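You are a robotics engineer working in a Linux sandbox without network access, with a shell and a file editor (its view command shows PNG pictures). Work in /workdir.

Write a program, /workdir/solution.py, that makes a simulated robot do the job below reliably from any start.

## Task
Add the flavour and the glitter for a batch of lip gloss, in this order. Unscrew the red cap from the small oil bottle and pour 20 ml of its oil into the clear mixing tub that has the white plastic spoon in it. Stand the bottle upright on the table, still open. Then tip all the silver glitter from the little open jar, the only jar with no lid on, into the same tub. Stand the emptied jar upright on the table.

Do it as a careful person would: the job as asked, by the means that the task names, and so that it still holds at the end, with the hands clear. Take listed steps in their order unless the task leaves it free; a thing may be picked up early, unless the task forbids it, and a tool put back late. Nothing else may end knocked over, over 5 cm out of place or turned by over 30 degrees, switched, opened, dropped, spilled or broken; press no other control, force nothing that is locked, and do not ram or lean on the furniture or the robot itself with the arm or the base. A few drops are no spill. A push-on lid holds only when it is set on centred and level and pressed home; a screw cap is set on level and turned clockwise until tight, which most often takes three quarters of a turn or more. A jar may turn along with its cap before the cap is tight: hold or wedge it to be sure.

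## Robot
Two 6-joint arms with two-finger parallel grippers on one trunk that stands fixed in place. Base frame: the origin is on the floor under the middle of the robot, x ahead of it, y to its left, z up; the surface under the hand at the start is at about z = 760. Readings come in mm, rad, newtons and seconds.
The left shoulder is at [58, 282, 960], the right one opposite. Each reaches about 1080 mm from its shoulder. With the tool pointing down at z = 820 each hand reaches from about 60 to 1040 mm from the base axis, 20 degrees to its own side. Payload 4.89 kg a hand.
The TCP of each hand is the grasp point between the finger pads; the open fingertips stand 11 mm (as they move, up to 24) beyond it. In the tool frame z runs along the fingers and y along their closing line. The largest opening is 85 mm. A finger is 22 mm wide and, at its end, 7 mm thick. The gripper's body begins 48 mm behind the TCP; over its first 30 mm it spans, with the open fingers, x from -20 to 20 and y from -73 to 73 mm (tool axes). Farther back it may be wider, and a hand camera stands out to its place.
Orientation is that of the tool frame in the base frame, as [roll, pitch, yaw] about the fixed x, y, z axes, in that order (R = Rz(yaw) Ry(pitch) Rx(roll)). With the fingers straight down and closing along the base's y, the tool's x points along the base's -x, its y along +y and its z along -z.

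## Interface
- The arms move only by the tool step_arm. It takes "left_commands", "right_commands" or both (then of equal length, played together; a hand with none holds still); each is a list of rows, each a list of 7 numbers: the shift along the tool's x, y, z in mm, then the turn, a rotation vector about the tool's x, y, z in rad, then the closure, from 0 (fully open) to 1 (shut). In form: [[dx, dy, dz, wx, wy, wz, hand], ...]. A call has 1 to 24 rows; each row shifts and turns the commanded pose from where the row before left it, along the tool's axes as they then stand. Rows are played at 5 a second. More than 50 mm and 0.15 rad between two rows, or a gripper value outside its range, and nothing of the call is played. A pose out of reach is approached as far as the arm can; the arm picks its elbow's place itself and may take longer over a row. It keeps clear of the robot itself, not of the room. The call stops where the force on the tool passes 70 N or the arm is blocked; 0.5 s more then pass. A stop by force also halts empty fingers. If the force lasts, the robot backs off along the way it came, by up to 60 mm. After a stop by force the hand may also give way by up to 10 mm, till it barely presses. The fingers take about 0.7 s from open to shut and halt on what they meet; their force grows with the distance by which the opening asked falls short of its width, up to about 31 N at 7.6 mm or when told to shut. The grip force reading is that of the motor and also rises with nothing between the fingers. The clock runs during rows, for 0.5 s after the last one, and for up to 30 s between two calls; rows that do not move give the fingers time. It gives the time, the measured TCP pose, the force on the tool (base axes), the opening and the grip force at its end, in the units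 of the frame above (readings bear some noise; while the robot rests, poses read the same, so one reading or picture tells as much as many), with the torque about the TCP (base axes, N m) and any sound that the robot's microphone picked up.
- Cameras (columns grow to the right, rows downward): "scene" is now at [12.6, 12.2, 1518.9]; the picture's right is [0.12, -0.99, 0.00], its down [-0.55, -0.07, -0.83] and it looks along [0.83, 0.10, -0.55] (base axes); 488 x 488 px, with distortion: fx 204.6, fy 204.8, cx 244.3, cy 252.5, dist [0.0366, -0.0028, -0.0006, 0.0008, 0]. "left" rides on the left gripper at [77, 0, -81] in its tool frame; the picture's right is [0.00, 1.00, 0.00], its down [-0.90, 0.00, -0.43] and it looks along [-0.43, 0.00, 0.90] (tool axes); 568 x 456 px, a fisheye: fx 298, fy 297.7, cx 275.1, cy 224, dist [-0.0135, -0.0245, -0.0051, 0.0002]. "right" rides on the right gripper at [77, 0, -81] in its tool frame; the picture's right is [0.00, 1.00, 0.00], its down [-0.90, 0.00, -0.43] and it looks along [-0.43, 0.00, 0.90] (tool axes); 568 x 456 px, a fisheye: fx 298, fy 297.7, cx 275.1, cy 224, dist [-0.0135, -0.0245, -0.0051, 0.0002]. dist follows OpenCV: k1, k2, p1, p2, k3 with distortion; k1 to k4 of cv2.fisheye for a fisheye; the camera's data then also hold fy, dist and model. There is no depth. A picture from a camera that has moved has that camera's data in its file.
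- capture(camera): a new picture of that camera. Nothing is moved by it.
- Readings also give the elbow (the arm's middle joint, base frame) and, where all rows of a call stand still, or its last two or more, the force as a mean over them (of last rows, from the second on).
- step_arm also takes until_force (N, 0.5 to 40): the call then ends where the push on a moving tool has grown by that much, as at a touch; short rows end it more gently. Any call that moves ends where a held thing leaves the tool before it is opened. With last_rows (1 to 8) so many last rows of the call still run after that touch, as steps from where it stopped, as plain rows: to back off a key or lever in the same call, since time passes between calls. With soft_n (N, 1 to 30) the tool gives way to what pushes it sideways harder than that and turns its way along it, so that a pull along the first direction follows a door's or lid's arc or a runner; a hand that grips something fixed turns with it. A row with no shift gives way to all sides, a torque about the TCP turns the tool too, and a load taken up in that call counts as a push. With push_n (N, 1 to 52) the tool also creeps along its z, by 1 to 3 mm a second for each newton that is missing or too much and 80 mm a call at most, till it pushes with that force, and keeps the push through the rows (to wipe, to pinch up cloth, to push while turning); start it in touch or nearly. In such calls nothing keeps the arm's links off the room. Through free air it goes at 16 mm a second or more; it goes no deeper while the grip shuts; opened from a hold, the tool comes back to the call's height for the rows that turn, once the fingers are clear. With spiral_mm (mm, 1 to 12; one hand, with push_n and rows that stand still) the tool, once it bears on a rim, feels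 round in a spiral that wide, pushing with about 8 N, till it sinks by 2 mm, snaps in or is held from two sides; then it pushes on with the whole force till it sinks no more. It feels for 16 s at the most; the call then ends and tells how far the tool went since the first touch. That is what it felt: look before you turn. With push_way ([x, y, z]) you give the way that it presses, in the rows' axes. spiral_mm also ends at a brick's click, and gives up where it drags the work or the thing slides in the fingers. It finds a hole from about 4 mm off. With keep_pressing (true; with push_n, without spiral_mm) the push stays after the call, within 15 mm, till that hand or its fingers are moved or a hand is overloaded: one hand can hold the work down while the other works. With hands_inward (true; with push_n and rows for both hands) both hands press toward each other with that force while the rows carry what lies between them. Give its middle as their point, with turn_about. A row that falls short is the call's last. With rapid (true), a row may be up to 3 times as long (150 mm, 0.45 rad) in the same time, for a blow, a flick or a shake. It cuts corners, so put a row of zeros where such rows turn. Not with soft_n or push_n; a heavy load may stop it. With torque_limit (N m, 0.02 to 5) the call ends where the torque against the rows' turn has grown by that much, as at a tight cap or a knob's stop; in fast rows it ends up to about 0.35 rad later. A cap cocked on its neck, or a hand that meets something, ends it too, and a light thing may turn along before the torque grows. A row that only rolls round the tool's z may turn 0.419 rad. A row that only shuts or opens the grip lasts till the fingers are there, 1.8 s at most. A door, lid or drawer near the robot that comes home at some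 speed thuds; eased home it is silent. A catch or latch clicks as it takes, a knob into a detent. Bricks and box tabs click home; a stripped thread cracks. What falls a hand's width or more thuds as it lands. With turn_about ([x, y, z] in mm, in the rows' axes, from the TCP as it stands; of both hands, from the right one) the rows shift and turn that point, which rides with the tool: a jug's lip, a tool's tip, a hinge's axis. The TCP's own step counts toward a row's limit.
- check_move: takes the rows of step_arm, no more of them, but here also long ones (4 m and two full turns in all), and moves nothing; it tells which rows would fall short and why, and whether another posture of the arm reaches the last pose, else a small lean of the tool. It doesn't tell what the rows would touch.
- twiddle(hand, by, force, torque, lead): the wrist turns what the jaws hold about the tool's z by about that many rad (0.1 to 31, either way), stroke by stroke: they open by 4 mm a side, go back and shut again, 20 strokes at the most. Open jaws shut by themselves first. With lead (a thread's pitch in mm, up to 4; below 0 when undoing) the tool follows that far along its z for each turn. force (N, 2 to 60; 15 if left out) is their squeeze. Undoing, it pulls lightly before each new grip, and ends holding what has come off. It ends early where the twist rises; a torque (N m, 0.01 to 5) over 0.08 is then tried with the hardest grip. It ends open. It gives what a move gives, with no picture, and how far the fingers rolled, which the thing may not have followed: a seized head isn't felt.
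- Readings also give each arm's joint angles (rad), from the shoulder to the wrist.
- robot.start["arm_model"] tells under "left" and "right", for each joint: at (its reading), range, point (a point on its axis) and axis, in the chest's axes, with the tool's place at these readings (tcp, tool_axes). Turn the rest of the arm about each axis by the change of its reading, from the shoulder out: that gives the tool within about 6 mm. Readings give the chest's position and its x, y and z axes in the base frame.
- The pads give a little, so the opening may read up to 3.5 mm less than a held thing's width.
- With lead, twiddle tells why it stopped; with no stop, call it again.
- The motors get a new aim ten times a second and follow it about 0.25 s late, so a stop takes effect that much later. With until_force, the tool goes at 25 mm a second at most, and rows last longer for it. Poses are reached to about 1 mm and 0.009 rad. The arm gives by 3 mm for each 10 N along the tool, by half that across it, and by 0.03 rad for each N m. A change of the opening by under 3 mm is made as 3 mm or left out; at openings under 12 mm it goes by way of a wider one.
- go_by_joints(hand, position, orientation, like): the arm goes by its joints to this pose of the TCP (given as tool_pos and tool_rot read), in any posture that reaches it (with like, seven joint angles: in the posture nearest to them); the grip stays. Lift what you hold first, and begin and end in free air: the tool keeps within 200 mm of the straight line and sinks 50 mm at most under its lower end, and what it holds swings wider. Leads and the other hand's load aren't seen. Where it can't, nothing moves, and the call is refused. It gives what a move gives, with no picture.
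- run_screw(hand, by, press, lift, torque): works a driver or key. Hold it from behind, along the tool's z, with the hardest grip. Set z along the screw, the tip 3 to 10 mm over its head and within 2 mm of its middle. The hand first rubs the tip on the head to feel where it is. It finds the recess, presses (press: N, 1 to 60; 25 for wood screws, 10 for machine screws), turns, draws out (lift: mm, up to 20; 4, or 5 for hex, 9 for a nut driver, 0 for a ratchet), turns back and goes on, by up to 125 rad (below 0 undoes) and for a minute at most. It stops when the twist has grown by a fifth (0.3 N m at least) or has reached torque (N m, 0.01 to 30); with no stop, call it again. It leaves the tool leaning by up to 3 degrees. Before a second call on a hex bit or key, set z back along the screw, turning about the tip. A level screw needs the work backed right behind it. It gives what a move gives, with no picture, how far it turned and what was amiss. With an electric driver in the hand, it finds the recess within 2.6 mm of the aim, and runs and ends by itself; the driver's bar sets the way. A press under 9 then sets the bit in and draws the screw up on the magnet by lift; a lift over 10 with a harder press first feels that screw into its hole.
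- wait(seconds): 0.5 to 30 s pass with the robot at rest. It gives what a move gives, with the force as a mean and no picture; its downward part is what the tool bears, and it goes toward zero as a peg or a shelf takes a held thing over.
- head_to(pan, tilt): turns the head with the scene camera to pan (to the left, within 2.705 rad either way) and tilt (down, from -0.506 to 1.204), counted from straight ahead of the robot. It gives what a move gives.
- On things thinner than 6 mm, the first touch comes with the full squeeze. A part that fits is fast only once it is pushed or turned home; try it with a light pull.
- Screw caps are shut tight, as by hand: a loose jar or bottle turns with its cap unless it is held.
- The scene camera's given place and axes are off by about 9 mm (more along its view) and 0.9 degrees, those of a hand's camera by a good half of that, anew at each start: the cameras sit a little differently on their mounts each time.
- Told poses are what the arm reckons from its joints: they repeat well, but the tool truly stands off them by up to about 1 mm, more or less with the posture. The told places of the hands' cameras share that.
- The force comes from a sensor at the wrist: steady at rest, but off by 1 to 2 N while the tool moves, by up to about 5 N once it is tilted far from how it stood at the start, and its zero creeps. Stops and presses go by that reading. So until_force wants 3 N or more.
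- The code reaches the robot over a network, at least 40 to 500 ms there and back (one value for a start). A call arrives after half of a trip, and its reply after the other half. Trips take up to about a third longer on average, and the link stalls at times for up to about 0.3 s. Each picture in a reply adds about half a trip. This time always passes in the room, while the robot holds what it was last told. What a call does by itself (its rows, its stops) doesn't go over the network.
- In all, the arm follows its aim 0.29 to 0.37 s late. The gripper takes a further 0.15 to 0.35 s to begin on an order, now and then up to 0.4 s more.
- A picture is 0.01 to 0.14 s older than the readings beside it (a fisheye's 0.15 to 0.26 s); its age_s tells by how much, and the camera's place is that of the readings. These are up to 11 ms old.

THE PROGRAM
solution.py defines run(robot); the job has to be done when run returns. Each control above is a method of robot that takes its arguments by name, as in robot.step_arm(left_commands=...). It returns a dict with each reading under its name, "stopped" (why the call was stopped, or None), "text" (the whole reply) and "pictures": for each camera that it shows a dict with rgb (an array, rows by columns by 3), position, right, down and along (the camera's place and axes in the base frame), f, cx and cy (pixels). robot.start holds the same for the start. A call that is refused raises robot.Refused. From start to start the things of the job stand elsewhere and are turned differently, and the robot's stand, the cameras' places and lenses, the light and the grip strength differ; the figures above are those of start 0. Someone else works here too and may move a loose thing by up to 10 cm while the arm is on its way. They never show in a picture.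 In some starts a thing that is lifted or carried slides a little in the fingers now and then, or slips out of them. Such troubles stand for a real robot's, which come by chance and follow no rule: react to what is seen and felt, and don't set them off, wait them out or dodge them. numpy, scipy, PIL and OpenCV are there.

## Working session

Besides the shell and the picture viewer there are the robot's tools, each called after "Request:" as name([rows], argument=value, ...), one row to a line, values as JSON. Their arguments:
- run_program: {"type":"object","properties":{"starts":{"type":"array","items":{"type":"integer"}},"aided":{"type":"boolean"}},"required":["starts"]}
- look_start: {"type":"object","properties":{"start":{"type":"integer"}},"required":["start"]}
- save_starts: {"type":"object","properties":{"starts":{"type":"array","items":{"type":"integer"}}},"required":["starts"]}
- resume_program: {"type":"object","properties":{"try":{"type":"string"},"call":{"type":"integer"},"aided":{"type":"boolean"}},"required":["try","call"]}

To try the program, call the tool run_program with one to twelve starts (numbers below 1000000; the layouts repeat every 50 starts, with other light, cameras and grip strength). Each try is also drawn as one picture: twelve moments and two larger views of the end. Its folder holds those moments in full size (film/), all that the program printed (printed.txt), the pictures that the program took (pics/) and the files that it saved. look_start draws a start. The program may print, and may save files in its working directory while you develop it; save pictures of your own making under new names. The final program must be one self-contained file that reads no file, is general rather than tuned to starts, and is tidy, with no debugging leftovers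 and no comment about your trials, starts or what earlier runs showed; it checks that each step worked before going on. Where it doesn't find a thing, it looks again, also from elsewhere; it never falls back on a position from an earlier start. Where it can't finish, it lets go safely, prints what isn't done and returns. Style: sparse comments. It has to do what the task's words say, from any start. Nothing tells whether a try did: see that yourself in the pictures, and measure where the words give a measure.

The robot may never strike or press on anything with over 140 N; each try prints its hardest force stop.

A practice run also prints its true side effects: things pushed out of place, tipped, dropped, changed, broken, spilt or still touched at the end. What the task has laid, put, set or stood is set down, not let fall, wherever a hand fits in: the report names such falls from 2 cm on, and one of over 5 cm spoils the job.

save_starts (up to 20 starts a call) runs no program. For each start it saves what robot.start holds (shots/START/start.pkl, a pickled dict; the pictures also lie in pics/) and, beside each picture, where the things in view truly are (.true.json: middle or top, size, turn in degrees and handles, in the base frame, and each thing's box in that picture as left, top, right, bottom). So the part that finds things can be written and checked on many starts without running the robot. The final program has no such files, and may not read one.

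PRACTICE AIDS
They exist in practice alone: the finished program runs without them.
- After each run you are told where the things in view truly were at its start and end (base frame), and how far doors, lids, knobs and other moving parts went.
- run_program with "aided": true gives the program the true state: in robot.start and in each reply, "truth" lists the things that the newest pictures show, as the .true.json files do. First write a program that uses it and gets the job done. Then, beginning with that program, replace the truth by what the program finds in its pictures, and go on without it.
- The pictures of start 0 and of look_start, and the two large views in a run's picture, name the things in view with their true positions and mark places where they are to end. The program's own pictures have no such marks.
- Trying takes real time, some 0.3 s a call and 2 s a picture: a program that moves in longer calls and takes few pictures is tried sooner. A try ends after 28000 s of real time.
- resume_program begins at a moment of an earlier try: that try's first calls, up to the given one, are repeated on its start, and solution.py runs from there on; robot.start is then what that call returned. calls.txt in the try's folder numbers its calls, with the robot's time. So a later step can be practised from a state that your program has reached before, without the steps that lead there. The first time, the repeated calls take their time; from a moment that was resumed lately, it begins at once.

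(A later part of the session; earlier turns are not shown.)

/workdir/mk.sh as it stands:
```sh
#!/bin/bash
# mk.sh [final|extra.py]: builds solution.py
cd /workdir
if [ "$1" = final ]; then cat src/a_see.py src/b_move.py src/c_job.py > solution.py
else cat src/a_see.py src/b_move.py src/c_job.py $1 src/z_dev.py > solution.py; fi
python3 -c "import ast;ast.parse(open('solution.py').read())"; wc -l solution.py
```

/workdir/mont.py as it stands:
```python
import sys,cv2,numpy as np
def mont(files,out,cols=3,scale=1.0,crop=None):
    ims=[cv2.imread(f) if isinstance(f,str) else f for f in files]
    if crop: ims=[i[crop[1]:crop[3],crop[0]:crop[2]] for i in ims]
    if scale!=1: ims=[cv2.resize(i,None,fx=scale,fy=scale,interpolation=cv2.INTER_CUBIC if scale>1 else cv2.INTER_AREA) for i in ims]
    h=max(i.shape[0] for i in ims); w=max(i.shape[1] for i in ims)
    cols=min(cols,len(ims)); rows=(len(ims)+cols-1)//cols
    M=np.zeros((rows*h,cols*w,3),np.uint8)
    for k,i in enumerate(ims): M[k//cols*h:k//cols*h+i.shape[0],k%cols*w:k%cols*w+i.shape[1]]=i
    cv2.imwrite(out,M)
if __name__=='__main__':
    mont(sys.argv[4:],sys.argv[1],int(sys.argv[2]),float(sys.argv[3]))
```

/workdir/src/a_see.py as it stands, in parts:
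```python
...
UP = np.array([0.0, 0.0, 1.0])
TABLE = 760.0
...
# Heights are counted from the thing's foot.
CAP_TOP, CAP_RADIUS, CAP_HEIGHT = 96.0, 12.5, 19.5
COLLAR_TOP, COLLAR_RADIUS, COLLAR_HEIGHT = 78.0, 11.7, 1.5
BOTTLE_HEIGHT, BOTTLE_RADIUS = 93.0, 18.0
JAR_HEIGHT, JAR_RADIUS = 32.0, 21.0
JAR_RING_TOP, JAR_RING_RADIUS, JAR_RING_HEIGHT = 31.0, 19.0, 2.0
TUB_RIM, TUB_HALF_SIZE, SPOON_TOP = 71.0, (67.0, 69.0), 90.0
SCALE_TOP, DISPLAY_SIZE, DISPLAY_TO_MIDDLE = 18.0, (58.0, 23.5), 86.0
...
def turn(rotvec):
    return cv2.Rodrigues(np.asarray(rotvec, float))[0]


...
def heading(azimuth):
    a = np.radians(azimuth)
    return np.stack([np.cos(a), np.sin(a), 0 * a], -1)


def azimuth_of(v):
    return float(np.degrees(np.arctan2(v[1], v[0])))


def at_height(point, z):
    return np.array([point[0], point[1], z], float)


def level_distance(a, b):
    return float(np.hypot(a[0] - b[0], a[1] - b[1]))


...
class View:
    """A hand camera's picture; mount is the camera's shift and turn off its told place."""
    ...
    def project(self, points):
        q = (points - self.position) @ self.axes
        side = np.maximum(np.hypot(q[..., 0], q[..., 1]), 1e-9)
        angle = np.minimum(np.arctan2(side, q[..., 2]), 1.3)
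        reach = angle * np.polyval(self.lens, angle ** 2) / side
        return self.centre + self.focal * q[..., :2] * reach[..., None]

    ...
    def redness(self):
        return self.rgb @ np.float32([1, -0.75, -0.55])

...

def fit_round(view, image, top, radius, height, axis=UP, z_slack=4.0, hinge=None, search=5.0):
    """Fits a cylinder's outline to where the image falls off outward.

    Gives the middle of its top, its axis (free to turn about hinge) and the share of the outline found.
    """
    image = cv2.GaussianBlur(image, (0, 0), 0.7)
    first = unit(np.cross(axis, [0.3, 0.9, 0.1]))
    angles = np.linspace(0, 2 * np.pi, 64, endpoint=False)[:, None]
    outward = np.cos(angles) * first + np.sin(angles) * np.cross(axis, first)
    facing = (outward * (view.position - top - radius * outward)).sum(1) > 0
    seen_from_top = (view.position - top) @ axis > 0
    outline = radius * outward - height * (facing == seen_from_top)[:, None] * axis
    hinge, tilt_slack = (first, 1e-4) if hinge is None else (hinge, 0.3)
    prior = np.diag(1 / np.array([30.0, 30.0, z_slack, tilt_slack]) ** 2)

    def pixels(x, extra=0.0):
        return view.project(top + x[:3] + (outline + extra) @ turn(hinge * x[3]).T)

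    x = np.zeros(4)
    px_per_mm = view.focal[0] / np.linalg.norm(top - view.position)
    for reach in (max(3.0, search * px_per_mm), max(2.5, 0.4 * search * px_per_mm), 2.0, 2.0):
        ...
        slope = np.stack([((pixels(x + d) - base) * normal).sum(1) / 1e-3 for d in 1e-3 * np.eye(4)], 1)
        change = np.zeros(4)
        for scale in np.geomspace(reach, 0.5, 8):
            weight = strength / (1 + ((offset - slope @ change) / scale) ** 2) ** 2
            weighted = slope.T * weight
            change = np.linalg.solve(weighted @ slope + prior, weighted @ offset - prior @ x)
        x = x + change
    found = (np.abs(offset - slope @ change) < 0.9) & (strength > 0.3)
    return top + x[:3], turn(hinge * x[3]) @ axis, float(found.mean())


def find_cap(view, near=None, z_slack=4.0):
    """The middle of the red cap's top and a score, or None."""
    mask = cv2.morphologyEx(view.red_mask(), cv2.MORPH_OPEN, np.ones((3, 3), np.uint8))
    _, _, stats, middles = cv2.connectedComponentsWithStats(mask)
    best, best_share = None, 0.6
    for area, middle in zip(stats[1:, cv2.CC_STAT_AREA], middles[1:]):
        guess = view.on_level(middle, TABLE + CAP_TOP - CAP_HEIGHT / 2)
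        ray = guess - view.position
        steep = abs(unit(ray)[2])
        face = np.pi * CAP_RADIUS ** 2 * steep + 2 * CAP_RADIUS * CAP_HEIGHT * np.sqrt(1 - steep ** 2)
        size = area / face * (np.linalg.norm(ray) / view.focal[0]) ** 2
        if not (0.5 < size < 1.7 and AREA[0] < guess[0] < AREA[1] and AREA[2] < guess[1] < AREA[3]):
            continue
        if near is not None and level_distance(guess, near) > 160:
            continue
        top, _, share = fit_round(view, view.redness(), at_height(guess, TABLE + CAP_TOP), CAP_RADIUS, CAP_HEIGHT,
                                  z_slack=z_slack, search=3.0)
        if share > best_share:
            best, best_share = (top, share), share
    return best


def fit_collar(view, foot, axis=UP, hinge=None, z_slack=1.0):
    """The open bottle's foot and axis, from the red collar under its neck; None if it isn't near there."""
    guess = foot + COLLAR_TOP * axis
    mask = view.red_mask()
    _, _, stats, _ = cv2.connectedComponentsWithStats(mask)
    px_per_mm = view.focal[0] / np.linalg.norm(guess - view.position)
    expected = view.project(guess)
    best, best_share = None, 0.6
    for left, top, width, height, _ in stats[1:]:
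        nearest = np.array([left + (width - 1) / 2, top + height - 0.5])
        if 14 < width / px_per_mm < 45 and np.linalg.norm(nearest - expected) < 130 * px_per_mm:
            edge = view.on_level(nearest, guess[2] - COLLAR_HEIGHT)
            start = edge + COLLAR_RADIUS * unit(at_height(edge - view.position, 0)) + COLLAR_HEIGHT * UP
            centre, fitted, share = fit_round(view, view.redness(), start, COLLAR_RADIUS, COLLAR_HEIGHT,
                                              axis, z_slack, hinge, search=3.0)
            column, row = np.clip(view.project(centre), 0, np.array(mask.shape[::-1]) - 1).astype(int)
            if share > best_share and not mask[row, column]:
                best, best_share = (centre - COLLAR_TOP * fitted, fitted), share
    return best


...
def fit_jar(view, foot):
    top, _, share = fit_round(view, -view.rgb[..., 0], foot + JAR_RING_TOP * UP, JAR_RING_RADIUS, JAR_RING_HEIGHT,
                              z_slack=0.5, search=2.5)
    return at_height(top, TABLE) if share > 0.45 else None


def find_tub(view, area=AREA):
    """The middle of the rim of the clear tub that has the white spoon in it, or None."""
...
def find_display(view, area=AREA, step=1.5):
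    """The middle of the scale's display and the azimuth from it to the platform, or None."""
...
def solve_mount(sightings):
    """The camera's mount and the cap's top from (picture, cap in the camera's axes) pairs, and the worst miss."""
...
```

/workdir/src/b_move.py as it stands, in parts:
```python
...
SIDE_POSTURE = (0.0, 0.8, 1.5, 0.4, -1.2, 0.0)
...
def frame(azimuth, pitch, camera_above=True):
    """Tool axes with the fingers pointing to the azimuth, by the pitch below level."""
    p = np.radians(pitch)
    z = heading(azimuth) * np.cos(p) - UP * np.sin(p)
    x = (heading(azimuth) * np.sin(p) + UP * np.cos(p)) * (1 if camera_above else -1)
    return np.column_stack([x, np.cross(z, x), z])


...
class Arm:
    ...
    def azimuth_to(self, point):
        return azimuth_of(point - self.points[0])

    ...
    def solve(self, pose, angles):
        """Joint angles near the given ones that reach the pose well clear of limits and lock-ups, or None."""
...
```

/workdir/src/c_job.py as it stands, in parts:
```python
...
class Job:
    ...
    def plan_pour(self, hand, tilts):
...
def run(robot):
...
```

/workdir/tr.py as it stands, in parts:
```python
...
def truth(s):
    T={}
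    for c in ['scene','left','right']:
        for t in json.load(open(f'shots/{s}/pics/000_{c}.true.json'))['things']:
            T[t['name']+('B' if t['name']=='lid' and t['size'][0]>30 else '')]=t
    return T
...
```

Request:
run_program(starts=[1,14,15,19], aided=true)

```text
start 1: the program ran to its end; ended at 42 s after 20 calls; force stops 0; side effects: none; picture: runs/011_start1/film.png
truly, at the start (base frame, mm): cherry oil bottle middle [753.0, -6.0, 806.0], turned 82.0 degrees; mixing tub middle [910.0, 50.0, 799.0], turned -76.0 degrees; work table top [925.0, 0.0, 760.0], turned -90.0 degrees; glitter jar middle [677.0, -68.0, 776.0], turned 121.0 degrees; lid middle [650.0, -300.0, 764.0], turned -90.0 degrees; lid middle [753.0, -6.0, 849.0], turned 82.0 degrees
truly, at the end (base frame, mm): cherry oil bottle middle [753.0, -6.0, 806.0], turned 82.0 degrees; mixing tub middle [910.0, 50.0, 799.0], turned -76.0 degrees; work table top [925.0, 0.0, 760.0], turned -90.0 degrees; glitter jar middle [677.0, -68.0, 776.0], turned 121.0 degrees; lid middle [753.0, -6.0, 849.0], turned 82.0 degrees; lid middle [650.0, -300.0, 764.0], turned -90.0 degrees; plastic spoon middle [913.0, 81.0, 805.0], turned -137.0 degrees; pigment pouch middle [858.0, -488.0, 763.0], turned -93.0 degrees; pigment pouch middle [861.0, -381.0, 763.0], turned -86.0 degrees; pigment pouch middle [889.0, -90.0, 768.0], turned -42.0 degrees; blue pouch zip middle [917.0, -59.0, 768.0], turned to -0.0 degrees (shut 0.0, open 70.0); kitchen scale tare button middle [824.0, 405.0, 779.0], slid to -0.0 (shut 0.0, open 2.0); purple pouch zip middle [900.0, -490.0, 763.0], turned to -0.0 degrees (shut 0.0, open 70.0); red pouch zip middle [902.0, -378.0, 763.0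], turned to -0.0 degrees (shut 0.0, open 70.0)
truly, parts that move: kitchen scale tare button slides from 0 (shut) to 2 (open) mm: -0 at the start, -0 to -0 on the way, -0 at the end; blue pouch zip turns from 0 (shut) to 70 (open) degrees: -0 at the start, -0 to -0 on the way, -0 at the end; purple pouch zip turns from 0 (shut) to 70 (open) degrees: -0 at the start, -0 to -0 on the way, -0 at the end; red pouch zip turns from 0 (shut) to 70 (open) degrees: -0 at the start, -0 to -0 on the way, -0 at the end
False [755.636  -7.938 760.   ] [-2.754 -0.857 -4.753  0.001 -0.002 -0.   ]
t 41.1 weights None None tilt None

start 14: the program ran to its end; ended at 49 s after 28 calls; force stops 0; side effects: none; picture: runs/011_start14/film.png
truly, at the start (base frame, mm): cherry oil bottle middle [648.0, -18.0, 806.0], turned 179.0 degrees; mixing tub middle [860.0, 0.0, 799.0], turned -76.0 degrees; work table top [875.0, -50.0, 760.0], turned -90.0 degrees; glitter jar middle [570.0, 52.0, 776.0], turned 145.0 degrees; lid middle [648.0, -18.0, 849.0], turned 179.0 degrees; lid middle [600.0, -350.0, 764.0], turned -90.0 degrees
truly, at the end (base frame, mm): cherry oil bottle middle [648.0, -18.0, 806.0], turned 179.0 degrees; mixing tub middle [860.0, 0.0, 799.0], turned -76.0 degrees; work table top [875.0, -50.0, 760.0], turned -90.0 degrees; glitter jar middle [570.0, 52.0, 776.0], turned 145.0 degrees; lid middle [648.0, -18.0, 849.0], turned 179.0 degrees; lid middle [600.0, -350.0, 764.0], turned -90.0 degrees; pigment pouch middle [811.0, -431.0, 763.0], turned -86.0 degrees; pigment pouch middle [808.0, -538.0, 763.0], turned -93.0 degrees; red pouch zip middle [852.0, -428.0, 763.0], turned to -0.0 degrees (shut 0.0, open 70.0); plastic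 spoon middle [863.0, 31.0, 805.0], turned -137.0 degrees; purple pouch zip middle [850.0, -540.0, 763.0], turned to -0.0 degrees (shut 0.0, open 70.0); kitchen scale tare button middle [774.0, 355.0, 779.0], slid to -0.0 (shut 0.0, open 2.0)
truly, parts that move: kitchen scale tare button slides from 0 (shut) to 2 (open) mm: -0 at the start, -0 to -0 on the way, -0 at the end; blue pouch zip turns from 0 (shut) to 70 (open) degrees: -0 at the start, -0 to -0 on the way, -0 at the end; red pouch zip turns from 0 (shut) to 70 (open) degrees: -0 at the start, -0 to -0 on the way, -0 at the end; purple pouch zip turns from 0 (shut) to 70 (open) degrees: -0 at the start, -0 to -0 on the way, -0 at the end; filler lever turns from 0 (shut) to 50 (open) degrees: -0 at the start, -0 to -0 on the way, -0 at the end
False [648.353 -18.593 760.   ] [  4.142   1.42  -12.647  -0.      0.003   0.   ]
t 48.8 weights None None tilt None

start 15: the program ran to its end; ended at 33 s after 19 calls; force stops 0; side effects: none; picture: runs/011_start15/film.png
truly, at the start (base frame, mm): cherry oil bottle middle [902.0, 286.0, 806.0], turned 16.0 degrees; mixing tub middle [960.0, 0.0, 799.0], turned -76.0 degrees; work table top [975.0, -50.0, 760.0], turned -90.0 degrees; glitter jar middle [783.0, -265.0, 776.0], turned -69.0 degrees
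truly, at the end (base frame, mm): cherry oil bottle middle [902.0, 286.0, 806.0], turned 16.0 degrees; mixing tub middle [960.0, 0.0, 799.0], turned -76.0 degrees; work table top [975.0, -50.0, 760.0], turned -90.0 degrees; glitter jar middle [783.0, -265.0, 776.0], turned -69.0 degrees; lid middle [902.0, 286.0, 849.0], turned 16.0 degrees; kitchen scale middle [960.0, 410.0, 769.0], turned -90.0 degrees; plastic spoon middle [963.0, 31.0, 805.0], turned -137.0 degrees; spare mixing tub middle [1185.0, 370.0, 794.0], turned -82.0 degrees; lid middle [700.0, -350.0, 764.0], turned -90.0 degrees; vanilla oil bottle middle [990.0, 610.0, 806.0], turned -81.0 degrees; lid middle [990.0, 610.0, 849.0], turned -81.0 degrees; work towel middle [1028.0, -50.0, 763.0], its own corners [[838.0, 251.0, 763.0], [838.0, -349.0, 763.0], [1219.0, -350.0, 763.0], [1218.0, 250.0, 763.0]], 100% lying open; empty gloss tube middle [1287.0, 207.0, 799.0], turned -90.0 degrees; wand cap middle [1287.0, 207.0, 815.0], turned -90.0 degrees; blue pouch zip middle [967.0, -109.0, 768.0], turned to -0.0 degrees (shut 0.0, open 70.0); empty gloss tube middle [1287.0, 153.0, 799.0], turned -50.0 degrees
truly, parts that move: kitchen scale tare button slides from 0 (shut) to 2 (open) mm: -0 at the start, -0 to -0 on the way, -0 at the end; blue pouch zip turns from 0 (shut) to 70 (open) degrees: -0 at the start, -0 to -0 on the way, -0 at the end
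True [897.096 287.211 760.   ] [ 5.237  0.4   -7.43   0.     0.004  0.   ]
t 32.8 weights None None tilt None

start 19: the program ran to its end; ended at 40 s after 20 calls; force stops 0; side effects: none; picture: runs/011_start19/film.png
truly, at the start (base frame, mm): cherry oil bottle middle [597.0, -127.0, 806.0], turned -99.0 degrees; mixing tub middle [910.0, -50.0, 799.0], turned -76.0 degrees; work table top [925.0, -100.0, 760.0], turned -90.0 degrees; glitter jar middle [719.0, -250.0, 776.0], turned -174.0 degrees; lid middle [597.0, -127.0, 849.0], turned -99.0 degrees
truly, at the end (base frame, mm): cherry oil bottle middle [597.0, -127.0, 806.0], turned -99.0 degrees; mixing tub middle [910.0, -50.0, 799.0], turned -76.0 degrees; work table top [925.0, -100.0, 760.0], turned -90.0 degrees; glitter jar middle [719.0, -250.0, 776.0], turned -174.0 degrees; lid middle [597.0, -127.0, 849.0], turned -99.0 degrees; lid middle [650.0, -400.0, 764.0], turned -90.0 degrees; pigment pouch middle [861.0, -481.0, 763.0], turned -86.0 degrees; pigment pouch middle [858.0, -588.0, 763.0], turned -93.0 degrees; red pouch zip middle [902.0, -478.0, 763.0], turned to -0.0 degrees (shut 0.0, open 70.0)
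truly, parts that move: kitchen scale tare button slides from 0 (shut) to 2 (open) mm: -0 at the start, -0 to -0 on the way, -0 at the end; blue pouch zip turns from 0 (shut) to 70 (open) degrees: -0 at the start, -0 to -0 on the way, -0 at the end; red pouch zip turns from 0 (shut) to 70 (open) degrees: -0 at the start, -0 to -0 on the way, -0 at the end
False [ 600.392 -128.776  760.   ] [-2.589  0.428 -5.202  0.    -0.002 -0.   ]
t 39.5 weights None None tilt None
```

```bash
cd /workdir; ls runs
```

```text
002_start1
004_start0
005_start0
006_start0
007_start0
008_start0
009_start0
010_start0
011_start1
011_start14
011_start15
011_start19
```

```bash
cd /workdir; wc -l src/*; cut -c1-220 runs/011_start14/log.txt; ls runs/011_start14/pics | grep png | tr '\n' ' '
```

```text
  372 src/a_see.py
  189 src/b_move.py
  486 src/c_job.py
   40 src/z_dev.py
 1087 total
2.2 l survey>search>look_at>travel n7 [699.7, 387.6, 1019.7] w85.2 F[-0.6, 1.9, 1.3] 
  PIC 1 left survey>search>look_at {'cher': ([648.0, -18.0, 806.0], 0), 'mixi': ([860.0, 0.0, 799.0], 0), 'glit': ([795.0, 720.0, 776.0], 0)}
     = find_display (array([776.75, 406.25, 778.  ]), 0.0)
5.2 r survey>search>look_at>travel n7 [766.4, -66.8, 1069.0] w85.2 F[-0.1, 0.7, 0.7] 
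  PIC 2 right survey>search>look_at {'cher': ([648.0, -18.0, 806.0], 0), 'mixi': ([860.0, 0.0, 799.0], 0), 'glit': ([780.0, 650.0, 776.0], 0)}
     = find_tub (array([862.,   4., 831.]), 0.5229275822639465)
     = find_jar (array([567.5,  51.5, 760. ]), 0.9882931113243103)
     = find_jar (array([566. ,  39.5, 760. ]), 0.9558847546577454)
     = find_jar (array([1133. , -329.5,  760. ]), 0.696043074131012)
     = find_jar (array([795.5, 693.5, 760. ]), 0.8982110619544983)
     = find_cap (array([ 705.351, -320.265,  855.763]), 0.65625)
     = find_cap None
     = find_cap None
     = find_cap None
12.8 r survey>park>travel n10 [559.6, -429.9, 1049.3] w85.2 F[0.2, 0.9, 0.2] 
16.9 l survey>calibrate>travel n16 [676.6, -286.5, 978.5] w85.2 F[-0.6, 2.3, 1.1] 
  PIC 3 left survey>calibrate {'cher': ([648.0, -18.0, 806.0], 0), 'mixi': ([860.0, 0.0, 799.0], 0), 'glit': ([570.0, 52.0, 776.0], 0)}
     = find_cap None
19.4 l survey>calibrate>search>look_at>travel n3 [607.9, -208.3, 1020.2] w85.2 F[-0.5, 2.1, 1.2] 
  PIC 4 left survey>calibrate>search>look_at {'cher': ([648.0, -18.0, 806.0], 0), 'mixi': ([860.0, 0.0, 799.0], 0), 'glit': ([570.0, 52.0, 776.0], 0)}
     = find_cap None
21.3 l survey>calibrate>search>look_at>travel n4 [568.3, -258.6, 1020.1] w85.2 F[-0.6, 1.9, 2.0] 
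  PIC 5 left survey>calibrate>search>look_at {'cher': ([648.0, -18.0, 806.0], 0), 'mixi': ([860.0, 0.0, 799.0], 0), 'glit': ([570.0, 52.0, 776.0], 0)}
     = find_cap (array([657.19 , -19.487, 847.72 ]), 1.0)
23.8 l survey>calibrate>travel n7 [621.7, 6.5, 977.3] w85.2 F[-0.2, 1.5, 1.3] 
  PIC 6 left survey>calibrate {'cher': ([648.0, -18.0, 806.0], 0), 'mixi': ([860.0, 0.0, 799.0], 0), 'glit': ([570.0, 52.0, 776.0], 0)}
     = find_cap (array([652.416, -26.786, 843.77 ]), 1.0)
26.8 l survey>calibrate>travel n10 [621.9, 6.7, 978.7] w85.2 F[-1.5, 1.5, 1.7] 
  PIC 7 left survey>calibrate {'cher': ([648.0, -18.0, 806.0], 0), 'mixi': ([860.0, 0.0, 799.0], 0), 'glit': ([570.0, 52.0, 776.0], 0)}
     = find_cap (array([645.297, -23.673, 840.16 ]), 0.875)
31.6 l survey>calibrate>travel n19 [621.8, 6.6, 978.4] w85.2 F[0.3, 1.5, 1.4] 
  PIC 8 left survey>calibrate {'cher': ([648.0, -18.0, 806.0], 0), 'mixi': ([860.0, 0.0, 799.0], 0), 'glit': ([570.0, 52.0, 776.0], 0)}
     = find_cap (array([658.478, -20.636, 843.638]), 1.0)
     = solve_mount (array([  4.142,   1.42 , -12.647,  -0.   ,   0.003,   0.   ]), array([647.636, -17.28 , 855.608]), 0.9935924775352245)
33.1 l survey>move n2 [621.7, 6.9, 1030.4] w85.2 F[-1.2, 1.2, 0.8] 
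38.1 l survey>change_posture n0 [559.6, 48.6, 1000.1] w85.2 F[-2.8, 2.0, 3.4] 
40.5 l l n8 [523.2, -35.9, 868.6] w85.2 F[0.0, 3.5, 0.5] 
  PIC 9 left n {'cher': ([648.0, -18.0, 806.0], 0), 'mixi': ([860.0, 0.0, 799.0], 0), 'glit': ([570.0, 52.0, 776.0], 0)}
     = find_cap (array([649.905, -17.192, 855.868]), 1.0)
42.4 l e n4 [606.4, -23.5, 827.7] w85.2 F[-0.7, 2.7, 1.4] 
  PIC 10 left n {'cher': ([648.0, -18.0, 806.0], 0), 'mixi': ([860.0, 0.0, 799.0], 0), 'glit': ([570.0, 52.0, 776.0], 0)}
     = find_cap (array([647.107, -17.565, 856.582]), 1.0)
43.8 l e n2 [646.4, -17.5, 805.3] w85.2 F[-1.3, 2.4, 2.3] 
  PIC 11 left n {'cher': ([648.0, -18.0, 806.0], 0), 'mixi': ([860.0, 0.0, 799.0], 0), 'glit': ([570.0, 52.0, 776.0], 0)}
     = find_cap None
46.1 l e n6 [524.3, -35.7, 868.6] w85.2 F[-0.3, 3.0, 1.7] 
48.8 l l n9 [492.9, 97.8, 989.9] w85.2 F[-1.1, 2.0, 1.6] 
  PIC 12 left t {'cher': ([648.0, -18.0, 806.0], 0), 'mixi': ([860.0, 0.0, 799.0], 0), 'glit': ([570.0, 52.0, 776.0], 0)}
     = find_cap (array([648.353, -18.593, 855.956]), 0.796875)
000_left.png 000_right.png 000_scene.png 002_left.png 005_right.png 009_left.png 012_left.png 014_left.png 016_left.png 019_left.png 021_left.png 027_left.png 029_left.png 032_left.png 035_left.png 
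```

```bash
cd /workdir; cat > dev.py <<'E'
import pickle,glob,json,os,sys,time,numpy as np,cv2
from mont import mont
np.set_printoptions(precision=2,suppress=True,linewidth=200)
def load(run):
    """captures of a run: list of dicts with where,cam,pic,truth,mount,pos,axes"""
    if not run.startswith('runs'): run='runs/'+run
    meta=pickle.load(open(run+'/meta.pkl','rb'))
    fs=[f for f in sorted(glob.glob(run+'/pics/*.png')) if not os.path.basename(f).startswith('000_')]
    for m,f in zip(meta,fs):
        m['pic']['rgb']=cv2.imread(f)[...,::-1].copy(); m['file']=f
    return meta[:len(fs)]
def tru(m,name,near=None):
    for t in m['truth'] or []:
        if t['name']==name and (name!='glitter jar' or t['centre'][1]<500): return t
def startpic(run,h):
    p=json.load(open(f'runs/{run}/pics/000_{h}.json')); p['rgb']=cv2.imread(f'runs/{run}/pics/000_{h}.png')[...,::-1].copy(); return p
SRC=lambda *n: ''.join(open(f'src/{x}.py').read() for x in (n or ('a_see','b_move','c_job')))
E
python3 mont.py /tmp/m.png 3 0.9 runs/011_start14/pics/{002_left,005_right,014_left,016_left,021_left,032_left}.png
```

```text
(no output)
```

View /tmp/m.png

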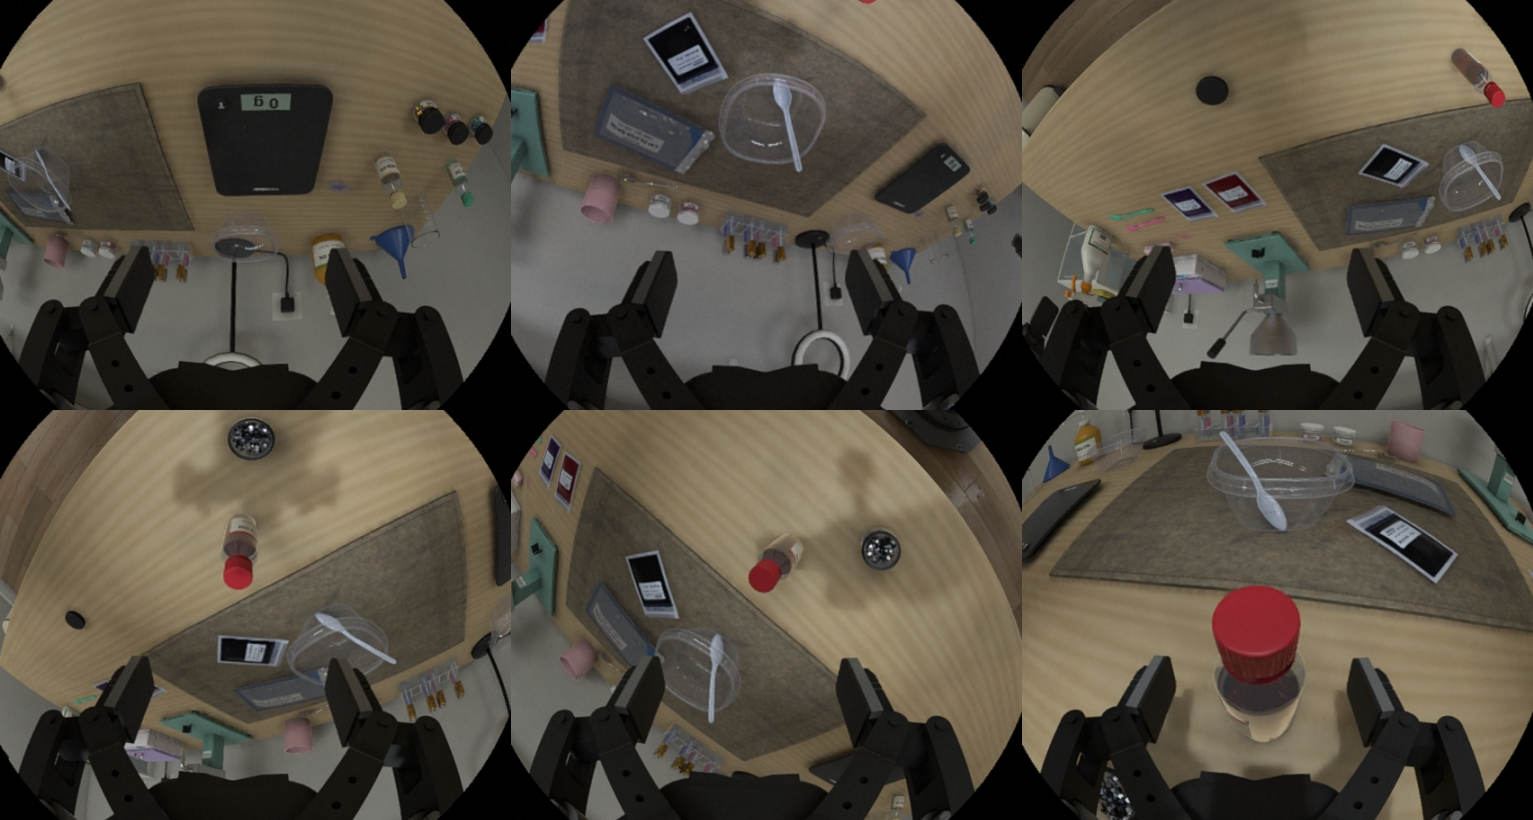

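```bash
cd /workdir; python3 - <<'E'
s=open('src/a_see.py').read()
s=s.replace('''def fit_round(view, image, top, radius, height, axis=UP, z_slack=4.0, hinge=None, search=5.0):
    """Fits a cylinder's outline to where the image falls off outward.
''','''def fit_round(view, image, top, shape, axis=UP, z_slack=4.0, hinge=None, search=3.0):
    """Fits the outline of a stack of circles (radius, depth under the top) to where the image falls off outward.
''')
s=s.replace('''    facing = (outward * (view.position - top - radius * outward)).sum(1) > 0
    seen_from_top = (view.position - top) @ axis > 0
    outline = radius * outward - height * (facing == seen_from_top)[:, None] * axis
''','''    circles = np.array([radius * outward - depth * axis for radius, depth in shape])
    across = np.cross(np.cross(axis, outward), top + circles[0] - view.position)
    across *= np.sign((across * outward).sum(1))[:, None]
    outline = circles[(circles * across).sum(2).argmax(0), np.arange(len(outward))]
''')
s=s.replace('''at_height(guess, TABLE + CAP_TOP), CAP_RADIUS, CAP_HEIGHT,
                                  z_slack=z_slack, search=3.0)''','''at_height(guess, TABLE + CAP_TOP), CAP_SHAPE, z_slack=z_slack)''')
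s=s.replace('''start, COLLAR_RADIUS, COLLAR_HEIGHT,
                                              axis, z_slack, hinge, search=3.0)''','''start, COLLAR_SHAPE, axis, z_slack, hinge)''')
s=s.replace('''foot + JAR_RING_TOP * UP, JAR_RING_RADIUS, JAR_RING_HEIGHT,
                              z_slack=0.5, search=2.5)''','''foot + JAR_RING_TOP * UP, JAR_RING_SHAPE, z_slack=0.5)''')
s=s.replace('''CAP_TOP, CAP_RADIUS, CAP_HEIGHT = 96.0, 12.5, 19.5
COLLAR_TOP, COLLAR_RADIUS, COLLAR_HEIGHT = 78.0, 11.7, 1.5
''','''CAP_TOP, CAP_RADIUS, CAP_HEIGHT = 96.0, 12.5, 19.5
CAP_SHAPE = ((11.8, 0.0), (12.1, 13.0), (11.5, 19.0))
COLLAR_TOP, COLLAR_RADIUS, COLLAR_HEIGHT = 78.0, 11.7, 1.5
COLLAR_SHAPE = ((11.7, 0.0), (11.7, 1.5))
''')
s=s.replace('''JAR_RING_TOP, JAR_RING_RADIUS, JAR_RING_HEIGHT = 31.0, 19.0, 2.0
''','''JAR_RING_TOP, JAR_RING_RADIUS = 31.0, 19.0
JAR_RING_SHAPE = ((19.0, 0.0), (19.0, 2.0))
''')
open('src/a_see.py','w').write(s)
E
cat > t8.py <<'E'
from dev import *
src=SRC('a_see').replace("    return top + x[:3], turn(hinge * x[3]) @ axis, float(found.mean())","    EDGE[:]=[(base+offset[:,None]*normal),normal,found,outward,(circles*across).sum(2).argmax(0)]\n    return top + x[:3], turn(hinge * x[3]) @ axis, float(found.mean())")
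EDGE=[]; exec(src)
Z=np.zeros(6); data=[]; caps=[]; ims=[]
for k,run in enumerate(['011_start1','011_start14','011_start15','011_start19']):
    M=load(run); c=[tru(m,'cherry oil bottle') for m in M if tru(m,'cherry oil bottle')][0]['centre']; c=at_height(c,856); caps.append(c)
    for m in M:
        if m['cam']!='left': continue
        v=View(m['pic'],Z); dist=np.linalg.norm(c-v.position)
        if dist>260: continue
        t,_,sh=fit_round(v,v.redness(),c,CAP_SHAPE,z_slack=30,search=8); t,_,sh=fit_round(v,v.redness(),t,CAP_SHAPE,z_slack=30)
        f=find_cap(v,c,30.)
        print(run,round(dist),t-c,sh,f and f[1])
        data.append((k,m['pic'],[e.copy() for e in EDGE]))
        if k==1 or k==2:
            p=v.project(t-[0,0,6]); s=298/dist; z=240/(44*s); A=np.float32([[z,0,120-z*p[0]],[0,z,120-z*p[1]]])
            im=cv2.warpAffine(m['pic']['rgb'][...,::-1].copy(),A,(240,240),flags=cv2.INTER_CUBIC)
            for q,ok in zip(EDGE[0],EDGE[2]): cv2.circle(im,tuple(int(a) for a in A@[*q,1]),1,(0,255,0) if ok else (255,0,0),-1)
            ims.append(im)
mont(ims,'/tmp/m.png',6)
def res(x,show=False):
    sh=np.array([[x[0],0],[x[1],x[2]],[x[3],x[4]]]); out=[]
    for n,(k,pic,(P,N,ok,o,which)) in enumerate(data):
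        v=View(pic,x[6+9*k:12+9*k]); c=x[12+9*k:15+9*k]+caps[k]+x[42+3*n:45+3*n]
        r=((v.project(c+sh[which,0][:,None]*o-sh[which,1][:,None]*UP)-P)*N).sum(1)+x[5]
        out.append(r[ok]/0.6); out.append(x[42+3*n:45+3*n]/0.6)
        if show: print(k,n,r[ok].std().round(2),r[ok].mean().round(2),x[42+3*n:45+3*n])
    for k in range(4): out+=[x[6+9*k:9+9*k]/4,x[9+9*k:12+9*k]/0.006,x[12+9*k:15+9*k]/0.5]
    return np.concatenate(out)
x=np.r_[11.8,12.1,13,11.5,19,0,np.zeros(36+3*len(data))]
x=least_squares(res,x,loss='soft_l1').x; res(x,True); print(x[:6]); print(x[6:42].reshape(4,9)*[1,1,1,57,57,57,1,1,1])
E
python3 t8.py
```

```text
011_start1 223 [-0.9   3.65  5.91] 1.0 1.0
011_start1 226 [1.08 1.48 8.13] 1.0 1.0
011_start1 223 [-5.05  2.12  5.91] 1.0 1.0
011_start1 208 [-4.51  2.6   1.59] 1.0 1.0
011_start1 117 [-3.83  2.68  1.5 ] 0.9375 0.9375
011_start14 251 [ 0.75 -7.03 -2.11] 0.296875 None
011_start14 219 [-1.45 -3.82 -2.49] 1.0 1.0
011_start14 224 [-3.78  1.37 -3.58] 0.875 0.875
011_start14 220 [ 3.46 -2.87 -0.46] 1.0 1.0
011_start14 202 [ 2.    5.38 -3.4 ] 0.984375 1.0
011_start14 111 [ 1.41  5.05 -2.77] 1.0 0.984375
011_start14 68 [ 2.01  5.   -2.85] 0.90625 0.921875
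011_start15 225 [-2.38 -6.34  1.09] 1.0 1.0
011_start15 224 [-8.05  1.38  2.81] 1.0 1.0
011_start15 226 [ 1.53 -3.32  6.56] 1.0 1.0
011_start15 209 [-1.82  6.12 -0.09] 1.0 1.0
011_start15 119 [-1.62  5.72  0.01] 0.984375 0.984375
011_start15 74 [-1.86  6.04 -0.17] 0.9375 0.9375
011_start19 222 [0.46 4.18 4.16] 1.0 1.0
011_start19 224 [2.65 2.09 7.2 ] 1.0 1.0
011_start19 223 [-4.21  2.42  5.3 ] 1.0 1.0
011_start19 207 [-2.94 -0.26  2.78] 1.0 1.0
011_start19 114 [-3.56 -0.5   3.45] 0.921875 0.890625
0 0 0.26 0.02 [ 0.04 -0.14  0.03]
0 1 0.27 0.01 [ 0.24 -0.32  0.1 ]
0 2 0.26 -0.03 [-0.35 -0.1  -0.08]
0 3 0.2 -0.03 [-0.1   0.16  0.05]
0 4 0.23 0.0 [ 0.4   0.08 -0.  ]
1 5 0.22 -0.02 [ 0.51 -0.58  0.03]
1 6 0.25 0.04 [ 0.07  0.34 -0.34]
1 7 0.23 0.01 [ 0.04  0.21 -0.2 ]
1 8 0.24 -0.01 [-0.15  0.07 -0.06]
1 9 0.19 0.04 [ 0.14  0.26 -0.09]
1 10 0.22 -0.02 [-0.55  0.06  0.2 ]
1 11 0.22 -0.01 [-0.36  0.04  0.17]
2 12 0.25 0.14 [ 0.27 -0.71 -0.77]
2 13 0.19 -0.06 [-0.11  0.41  0.11]
2 14 0.25 -0.07 [-0.5   0.09  0.12]
2 15 0.25 -0.01 [-0.21  0.02 -0.37]
2 16 0.23 -0.0 [ 0.03 -0.22  0.13]
2 17 0.26 -0.0 [-0.1   0.19 -0.03]
3 18 0.19 0.03 [ 0.27  0.   -0.06]
3 19 0.17 -0.0 [-0.01 -0.17  0.11]
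3 20 0.22 -0.02 [ 0.1  -0.03  0.15]
3 21 0.23 0.01 [0.22 0.14 0.02]
3 22 0.23 -0.01 [-0.05 -0.15  0.44]
[11.97 12.27 13.2  11.99 18.57 -0.01]
[[-2.12 -2.05  3.52 -0.06 -0.19  0.01  0.14 -0.21  0.07]
 [ 3.73  0.8  -5.38  0.06  0.27 -0.36 -0.16  0.44 -0.2 ]
 [ 5.55 -1.53  0.9  -0.22  0.09  0.03 -0.51 -0.03 -0.42]
 [-3.17  0.02  2.78  0.01  0.07  0.1   0.48 -0.15  0.65]]
```

View /tmp/m.png

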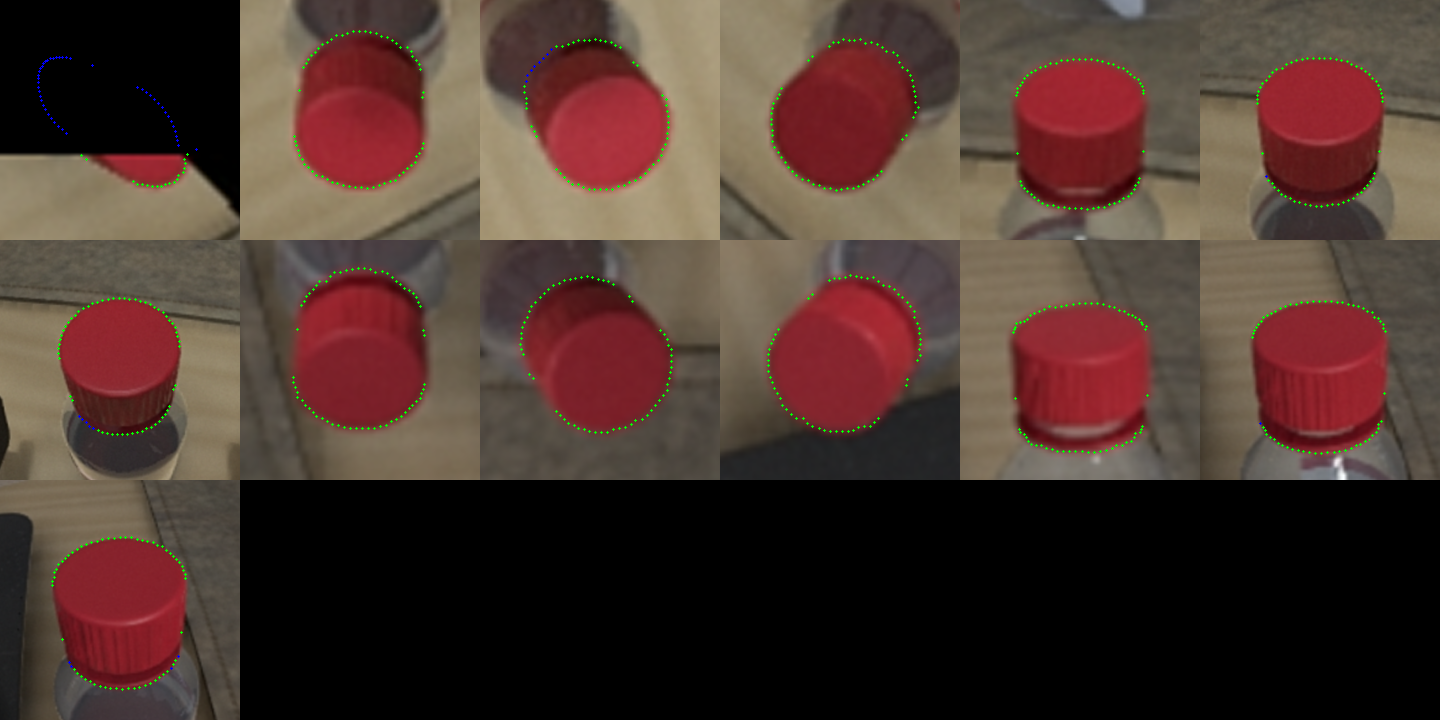

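```bash
cd /workdir; sed -i 's/^CAP_SHAPE = .*/CAP_SHAPE = ((12.0, 0.0), (12.3, 13.2), (12.0, 18.6))/; s/^COLLAR_TOP, COLLAR_RADIUS, COLLAR_HEIGHT = .*/COLLAR_TOP, COLLAR_RADIUS, COLLAR_HEIGHT = 78.6, 12.0, 1.2/; s/^COLLAR_SHAPE = .*/COLLAR_SHAPE = ((COLLAR_RADIUS, 0.0), (COLLAR_RADIUS, COLLAR_HEIGHT))/; s/96.0, 12.5, 19.5/96.0, 12.3, 19.0/' src/a_see.py
cat > t9.py <<'E'
from dev import *
exec(SRC('a_see')); from tr import truth
Z=np.zeros(6)
for k,run in enumerate(['011_start1','011_start14','011_start15','011_start19']):
    M=load(run); c=[tru(m,'cherry oil bottle') for m in M if tru(m,'cherry oil bottle')][0]['centre']; c=at_height(c,856)
    S=[]
    for m in [m for m in M if m['where'].endswith('calibrate')][-3:]:
        v=View(m['pic'],Z); f=find_cap(v,c,30.); S.append((m['pic'],(f[0]-v.position)@v.axes))
    mount,top,miss=solve_mount(S); print(run,mount*[1,1,1,57,57,57],top-c,miss)
    for m in M[-4:]:
        f=find_cap(View(m['pic'],mount),c,0.5); print('   ',f and (f[0]-c,f[1]))
    T=np.array(tru(M[1],'mixing tub')['centre'])
    d=find_display(View(M[0]['pic'],mount)); print('   display',d[0]-T,d[1],'tub',find_tub(View(M[1]['pic'],Z))[0]-T,find_tub(View(M[1]['pic'],Z))[1])
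for s in range(30):
    d=pickle.load(open(f'shots/{s}/start.pkl','rb')); T=truth(s); out=[]
    for h in ['left','right']:
        v=View(d['pictures'][h],Z); c=find_cap(v)
        out.append('-' if c is None else f"{(c[0]-T['cherry oil bottle']['centre'])[:2].round().astype(int)} {c[1]:.2f}")
    print(s,' | '.join(out),end=';  ')
E
python3 t9.py
```

```text
011_start1 [-2.72 -1.47  2.66  0.04 -0.11 -0.01] [ 0.02 -0.52  0.1 ] 0.26367081151576655
    (array([-0.02, -0.46,  0.05]), 1.0)
    (array([ 0.37, -0.03,  0.15]), 1.0)
    (array([0.66, 0.59, 0.2 ]), 1.0)
    (array([ 0.14, -0.48, -0.02]), 1.0)
   display [-84.5 409.5 -21. ] 0.0 tub [ 0. -4. 32.] 0.5734159350395203
011_start14 [ 4.01  0.76 -5.11 -0.01  0.15  0.01] [-0.13  0.73 -0.16] 0.438362534537358
    (array([-0.64,  0.38, -0.15]), 1.0)
    (array([-0.73,  0.39, -0.12]), 1.0)
    (array([-0.44,  0.42, -0.22]), 0.984375)
    (array([-1.7 ,  0.92, -0.05]), 1.0)
   display [-84.  411.5 -21. ] 0.0 tub [ 2.  4. 32.] 0.5229275822639465
011_start15 [ 5.14 -0.24  0.27  0.01  0.2   0.01] [-0.88 -0.07  0.01] 0.912421632064898
    (array([-1.09,  0.22,  0.05]), 1.0)
    (array([-2.26,  0.24, -0.17]), 1.0)
    (array([-1.46,  0.07, -0.42]), 1.0)
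    (array([-1.77,  0.58, -0.64]), 0.984375)
   display [-86.5 411.5 -21. ] 0.0 tub [ 2. -4. 32.] 0.586185097694397
011_start19 [-2.5  -0.27  2.35  0.   -0.1  -0.01] [ 0.71 -0.29  0.07] 0.45303960662734
    (array([ 0.77, -0.37,  0.02]), 1.0)
    (array([ 1.9 , -1.24,  0.21]), 1.0)
    (array([ 0.74, -1.13,  0.87]), 0.96875)
    (array([ 1.41,  0.21, -0.04]), 1.0)
   display [-84.5 409.  -21. ] 0.0 tub [-8. -8. 32.] 0.5992773175239563
0 [-4  3] 0.95 | [2 7] 1.00;  1 [3 3] 0.73 | -;  2 [-1  0] 1.00 | [  2 -12] 0.98;  3 [4 1] 1.00 | [ -7 -14] 0.97;  4 [3 0] 1.00 | [1 3] 0.97;  5 [-9 -2] 0.97 | [-2  8] 1.00;  6 - | -;  7 [-6 -8] 1.00 | [-11  -4] 0.95;  8 [12 -7] 1.00 | [6 8] 1.00;  9 [ 2 -5] 0.94 | [-2 -9] 0.66;  10 [ 3 -5] 1.00 | [11  2] 1.00;  11 [-1 -1] 1.00 | [-3  7] 0.92;  12 [6 0] 0.97 | [ 0 -5] 0.83;  13 [-3 -3] 0.97 | [-3  8] 1.00;  14 [-2 -3] 0.92 | [-3 -6] 0.83;  15 [-2 -4] 1.00 | [ 2 -1] 0.97;  16 [-4  2] 0.80 | [2 7] 1.00;  17 [-2  3] 0.61 | [-3  2] 1.00;  18 [11 -9] 1.00 | [2 3] 1.00;  19 [ 2 -2] 1.00 | [-6 -1] 0.97;  20 [-1  2] 1.00 | [ -7 -12] 0.91;  21 [ 11 -20] 0.98 | [ 0 -4] 0.95;  22 [ 0 -4] 1.00 | [-10  -8] 1.00;  23 [3 9] 1.00 | [3 9] 1.00;  24 [ 8 -7] 0.97 | [-6 -3] 0.70;  25 [12 -7] 1.00 | [3 8] 1.00;  26 [-1 -1] 1.00 | [-12   4] 1.00;  27 [-6 -9] 1.00 | [-4 -2] 0.98;  28 [4 7] 0.86 | [ -8 -11] 1.00;  29 [-1 -5] 1.00 | [5 4] 1.00;  
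```

```bash
cd /workdir; cat > t10.py <<'E'
from dev import *
exec(SRC())
class R: start=pickle.load(open('shots/0/start.pkl','rb'))
job=Job(R)
for th,hand,tilts in ((job.bottle,job.left,np.r_[10,25,40,50,57,64,71,78,85,90,95,102]),(job.jar,job.right,np.r_[20,35,50,62,70,84,95,104,113,122,131,141])):
    F=frame(0,th.pitch); th.axis_in_hand=UP@F; th.foot_in_hand=(-th.grip_height*UP+(6*heading(0) if th is job.jar else 0))@F; hand.held=th
    for T in ([910,0],[860,-50],[860,50],[960,-50],[960,0],[960,50],[990,-60]):
        job.tub=np.array([*T,831.]); t0=time.time()
        try: P=job.plan_pour(hand,tilts)
        except Trouble as e: print(T,e); continue
        m=th.foot_in_hand+th.height*th.axis_in_hand
        print(th.name,T,'az',round(azimuth_of(P[0][1][:,2])-hand.arm.azimuth_to(job.tub)),'short',round(level_distance(P[0][0]+P[0][1]@m,job.tub)),'tcp z',[int(p[2]) for p,_ in P],'mouth',[int((p+a@m)[2]) for p,a in P][-5:],hand.arm.solve(P[-1],np.r_[SIDE_POSTURE[:5],1.5 if th is job.bottle else -2.5]),round(time.time()-t0,2))
E
python3 t10.py
```

```text
bottle [910, 0] az 0 short 10 tcp z [909, 906, 902, 907, 911, 914, 916, 918, 918, 918, 918, 917] mouth [928, 923, 918, 914, 907] None 0.02
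bottle [860, -50] az 0 short 10 tcp z [909, 906, 902, 907, 911, 914, 916, 918, 918, 918, 918, 917] mouth [928, 923, 918, 914, 907] None 0.02
bottle [860, 50] az 0 short 10 tcp z [909, 906, 902, 907, 911, 914, 916, 918, 918, 918, 918, 917] mouth [928, 923, 918, 914, 907] None 0.02
bottle [960, -50] az 0 short 10 tcp z [909, 906, 902, 907, 911, 914, 916, 918, 918, 918, 918, 917] mouth [928, 923, 918, 914, 907] None 0.02
bottle [960, 0] az 0 short 10 tcp z [909, 906, 902, 907, 911, 914, 916, 918, 918, 918, 918, 917] mouth [928, 923, 918, 914, 907] None 0.02
bottle [960, 50] az 0 short 10 tcp z [909, 906, 902, 907, 911, 914, 916, 918, 918, 918, 918, 917] mouth [928, 923, 918, 914, 907] None 0.02
bottle [990, -60] az 10 short 22 tcp z [909, 906, 902, 907, 911, 914, 916, 918, 918, 918, 918, 917] mouth [928, 923, 918, 914, 907] None 0.12
jar [910, 0] az 0 short 10 tcp z [890, 894, 906, 913, 916, 918, 918, 915, 911, 907, 919, 929] mouth [912, 906, 900, 911, 920] [ 0.26  0.92  1.06  0.26 -1.38 -2.86] 0.02
jar [860, -50] az 0 short 10 tcp z [890, 894, 906, 913, 916, 918, 918, 915, 911, 907, 919, 929] mouth [912, 906, 900, 911, 920] [ 0.21  0.77  1.35  0.4  -1.35 -2.86] 0.02
jar [860, 50] az 0 short 10 tcp z [890, 894, 906, 913, 916, 918, 918, 915, 911, 907, 919, 929] mouth [912, 906, 900, 911, 920] [ 0.33  0.87  1.15  0.31 -1.37 -2.86] 0.02
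jar [960, -50] az 0 short 10 tcp z [890, 894, 906, 913, 916, 918, 918, 915, 911, 907, 919, 929] mouth [912, 906, 900, 911, 920] [ 0.2   0.99  0.93  0.2  -1.38 -2.86] 0.01
jar [960, 0] az 0 short 10 tcp z [890, 894, 906, 913, 916, 918, 918, 915, 911, 907, 919, 929] mouth [912, 906, 900, 911, 920] [ 0.25  1.05  0.81  0.14 -1.39 -2.86] 0.01
jar [960, 50] az 0 short 10 tcp z [890, 894, 906, 913, 916, 918, 918, 915, 911, 907, 919, 929] mouth [912, 906, 900, 911, 920] [ 0.3   1.13  0.65  0.07 -1.39 -2.86] 0.01
jar [990, -60] az 0 short 10 tcp z [890, 894, 906, 913, 916, 918, 918, 915, 911, 907, 919, 929] mouth [912, 906, 900, 911, 920] [ 0.19  1.06  0.78  0.13 -1.39 -2.86] 0.01
```

```bash
cd /workdir; cat >> t10.py <<'E'
    q=SIDE_POSTURE
    for p in P[::3]+P[-1:]: q=hand.arm.solve(p,q); print(q)
E
python3 t10.py | grep -v short
```

```text
[ 0.36  1.29  0.36 -0.05 -1.63 -0.07]
[ 0.32  1.27  0.42 -0.02 -1.59 -0.88]
[ 0.31  1.27  0.4  -0.04 -1.58 -1.26]
[ 0.3   1.28  0.38 -0.06 -1.57 -1.61]
[ 0.31  1.29  0.36 -0.07 -1.58 -1.84]
[ 0.19  1.09  0.82  0.2  -1.39 -0.14]
[ 0.18  1.07  0.81  0.16 -1.38 -1.12]
[ 0.18  1.07  0.8   0.15 -1.38 -1.77]
[ 0.18  1.08  0.8   0.17 -1.38 -2.33]
[ 0.19  1.06  0.78  0.13 -1.39 -2.86]
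```

```bash
cd /workdir; ./mk.sh
```

```text
1088 solution.py
```

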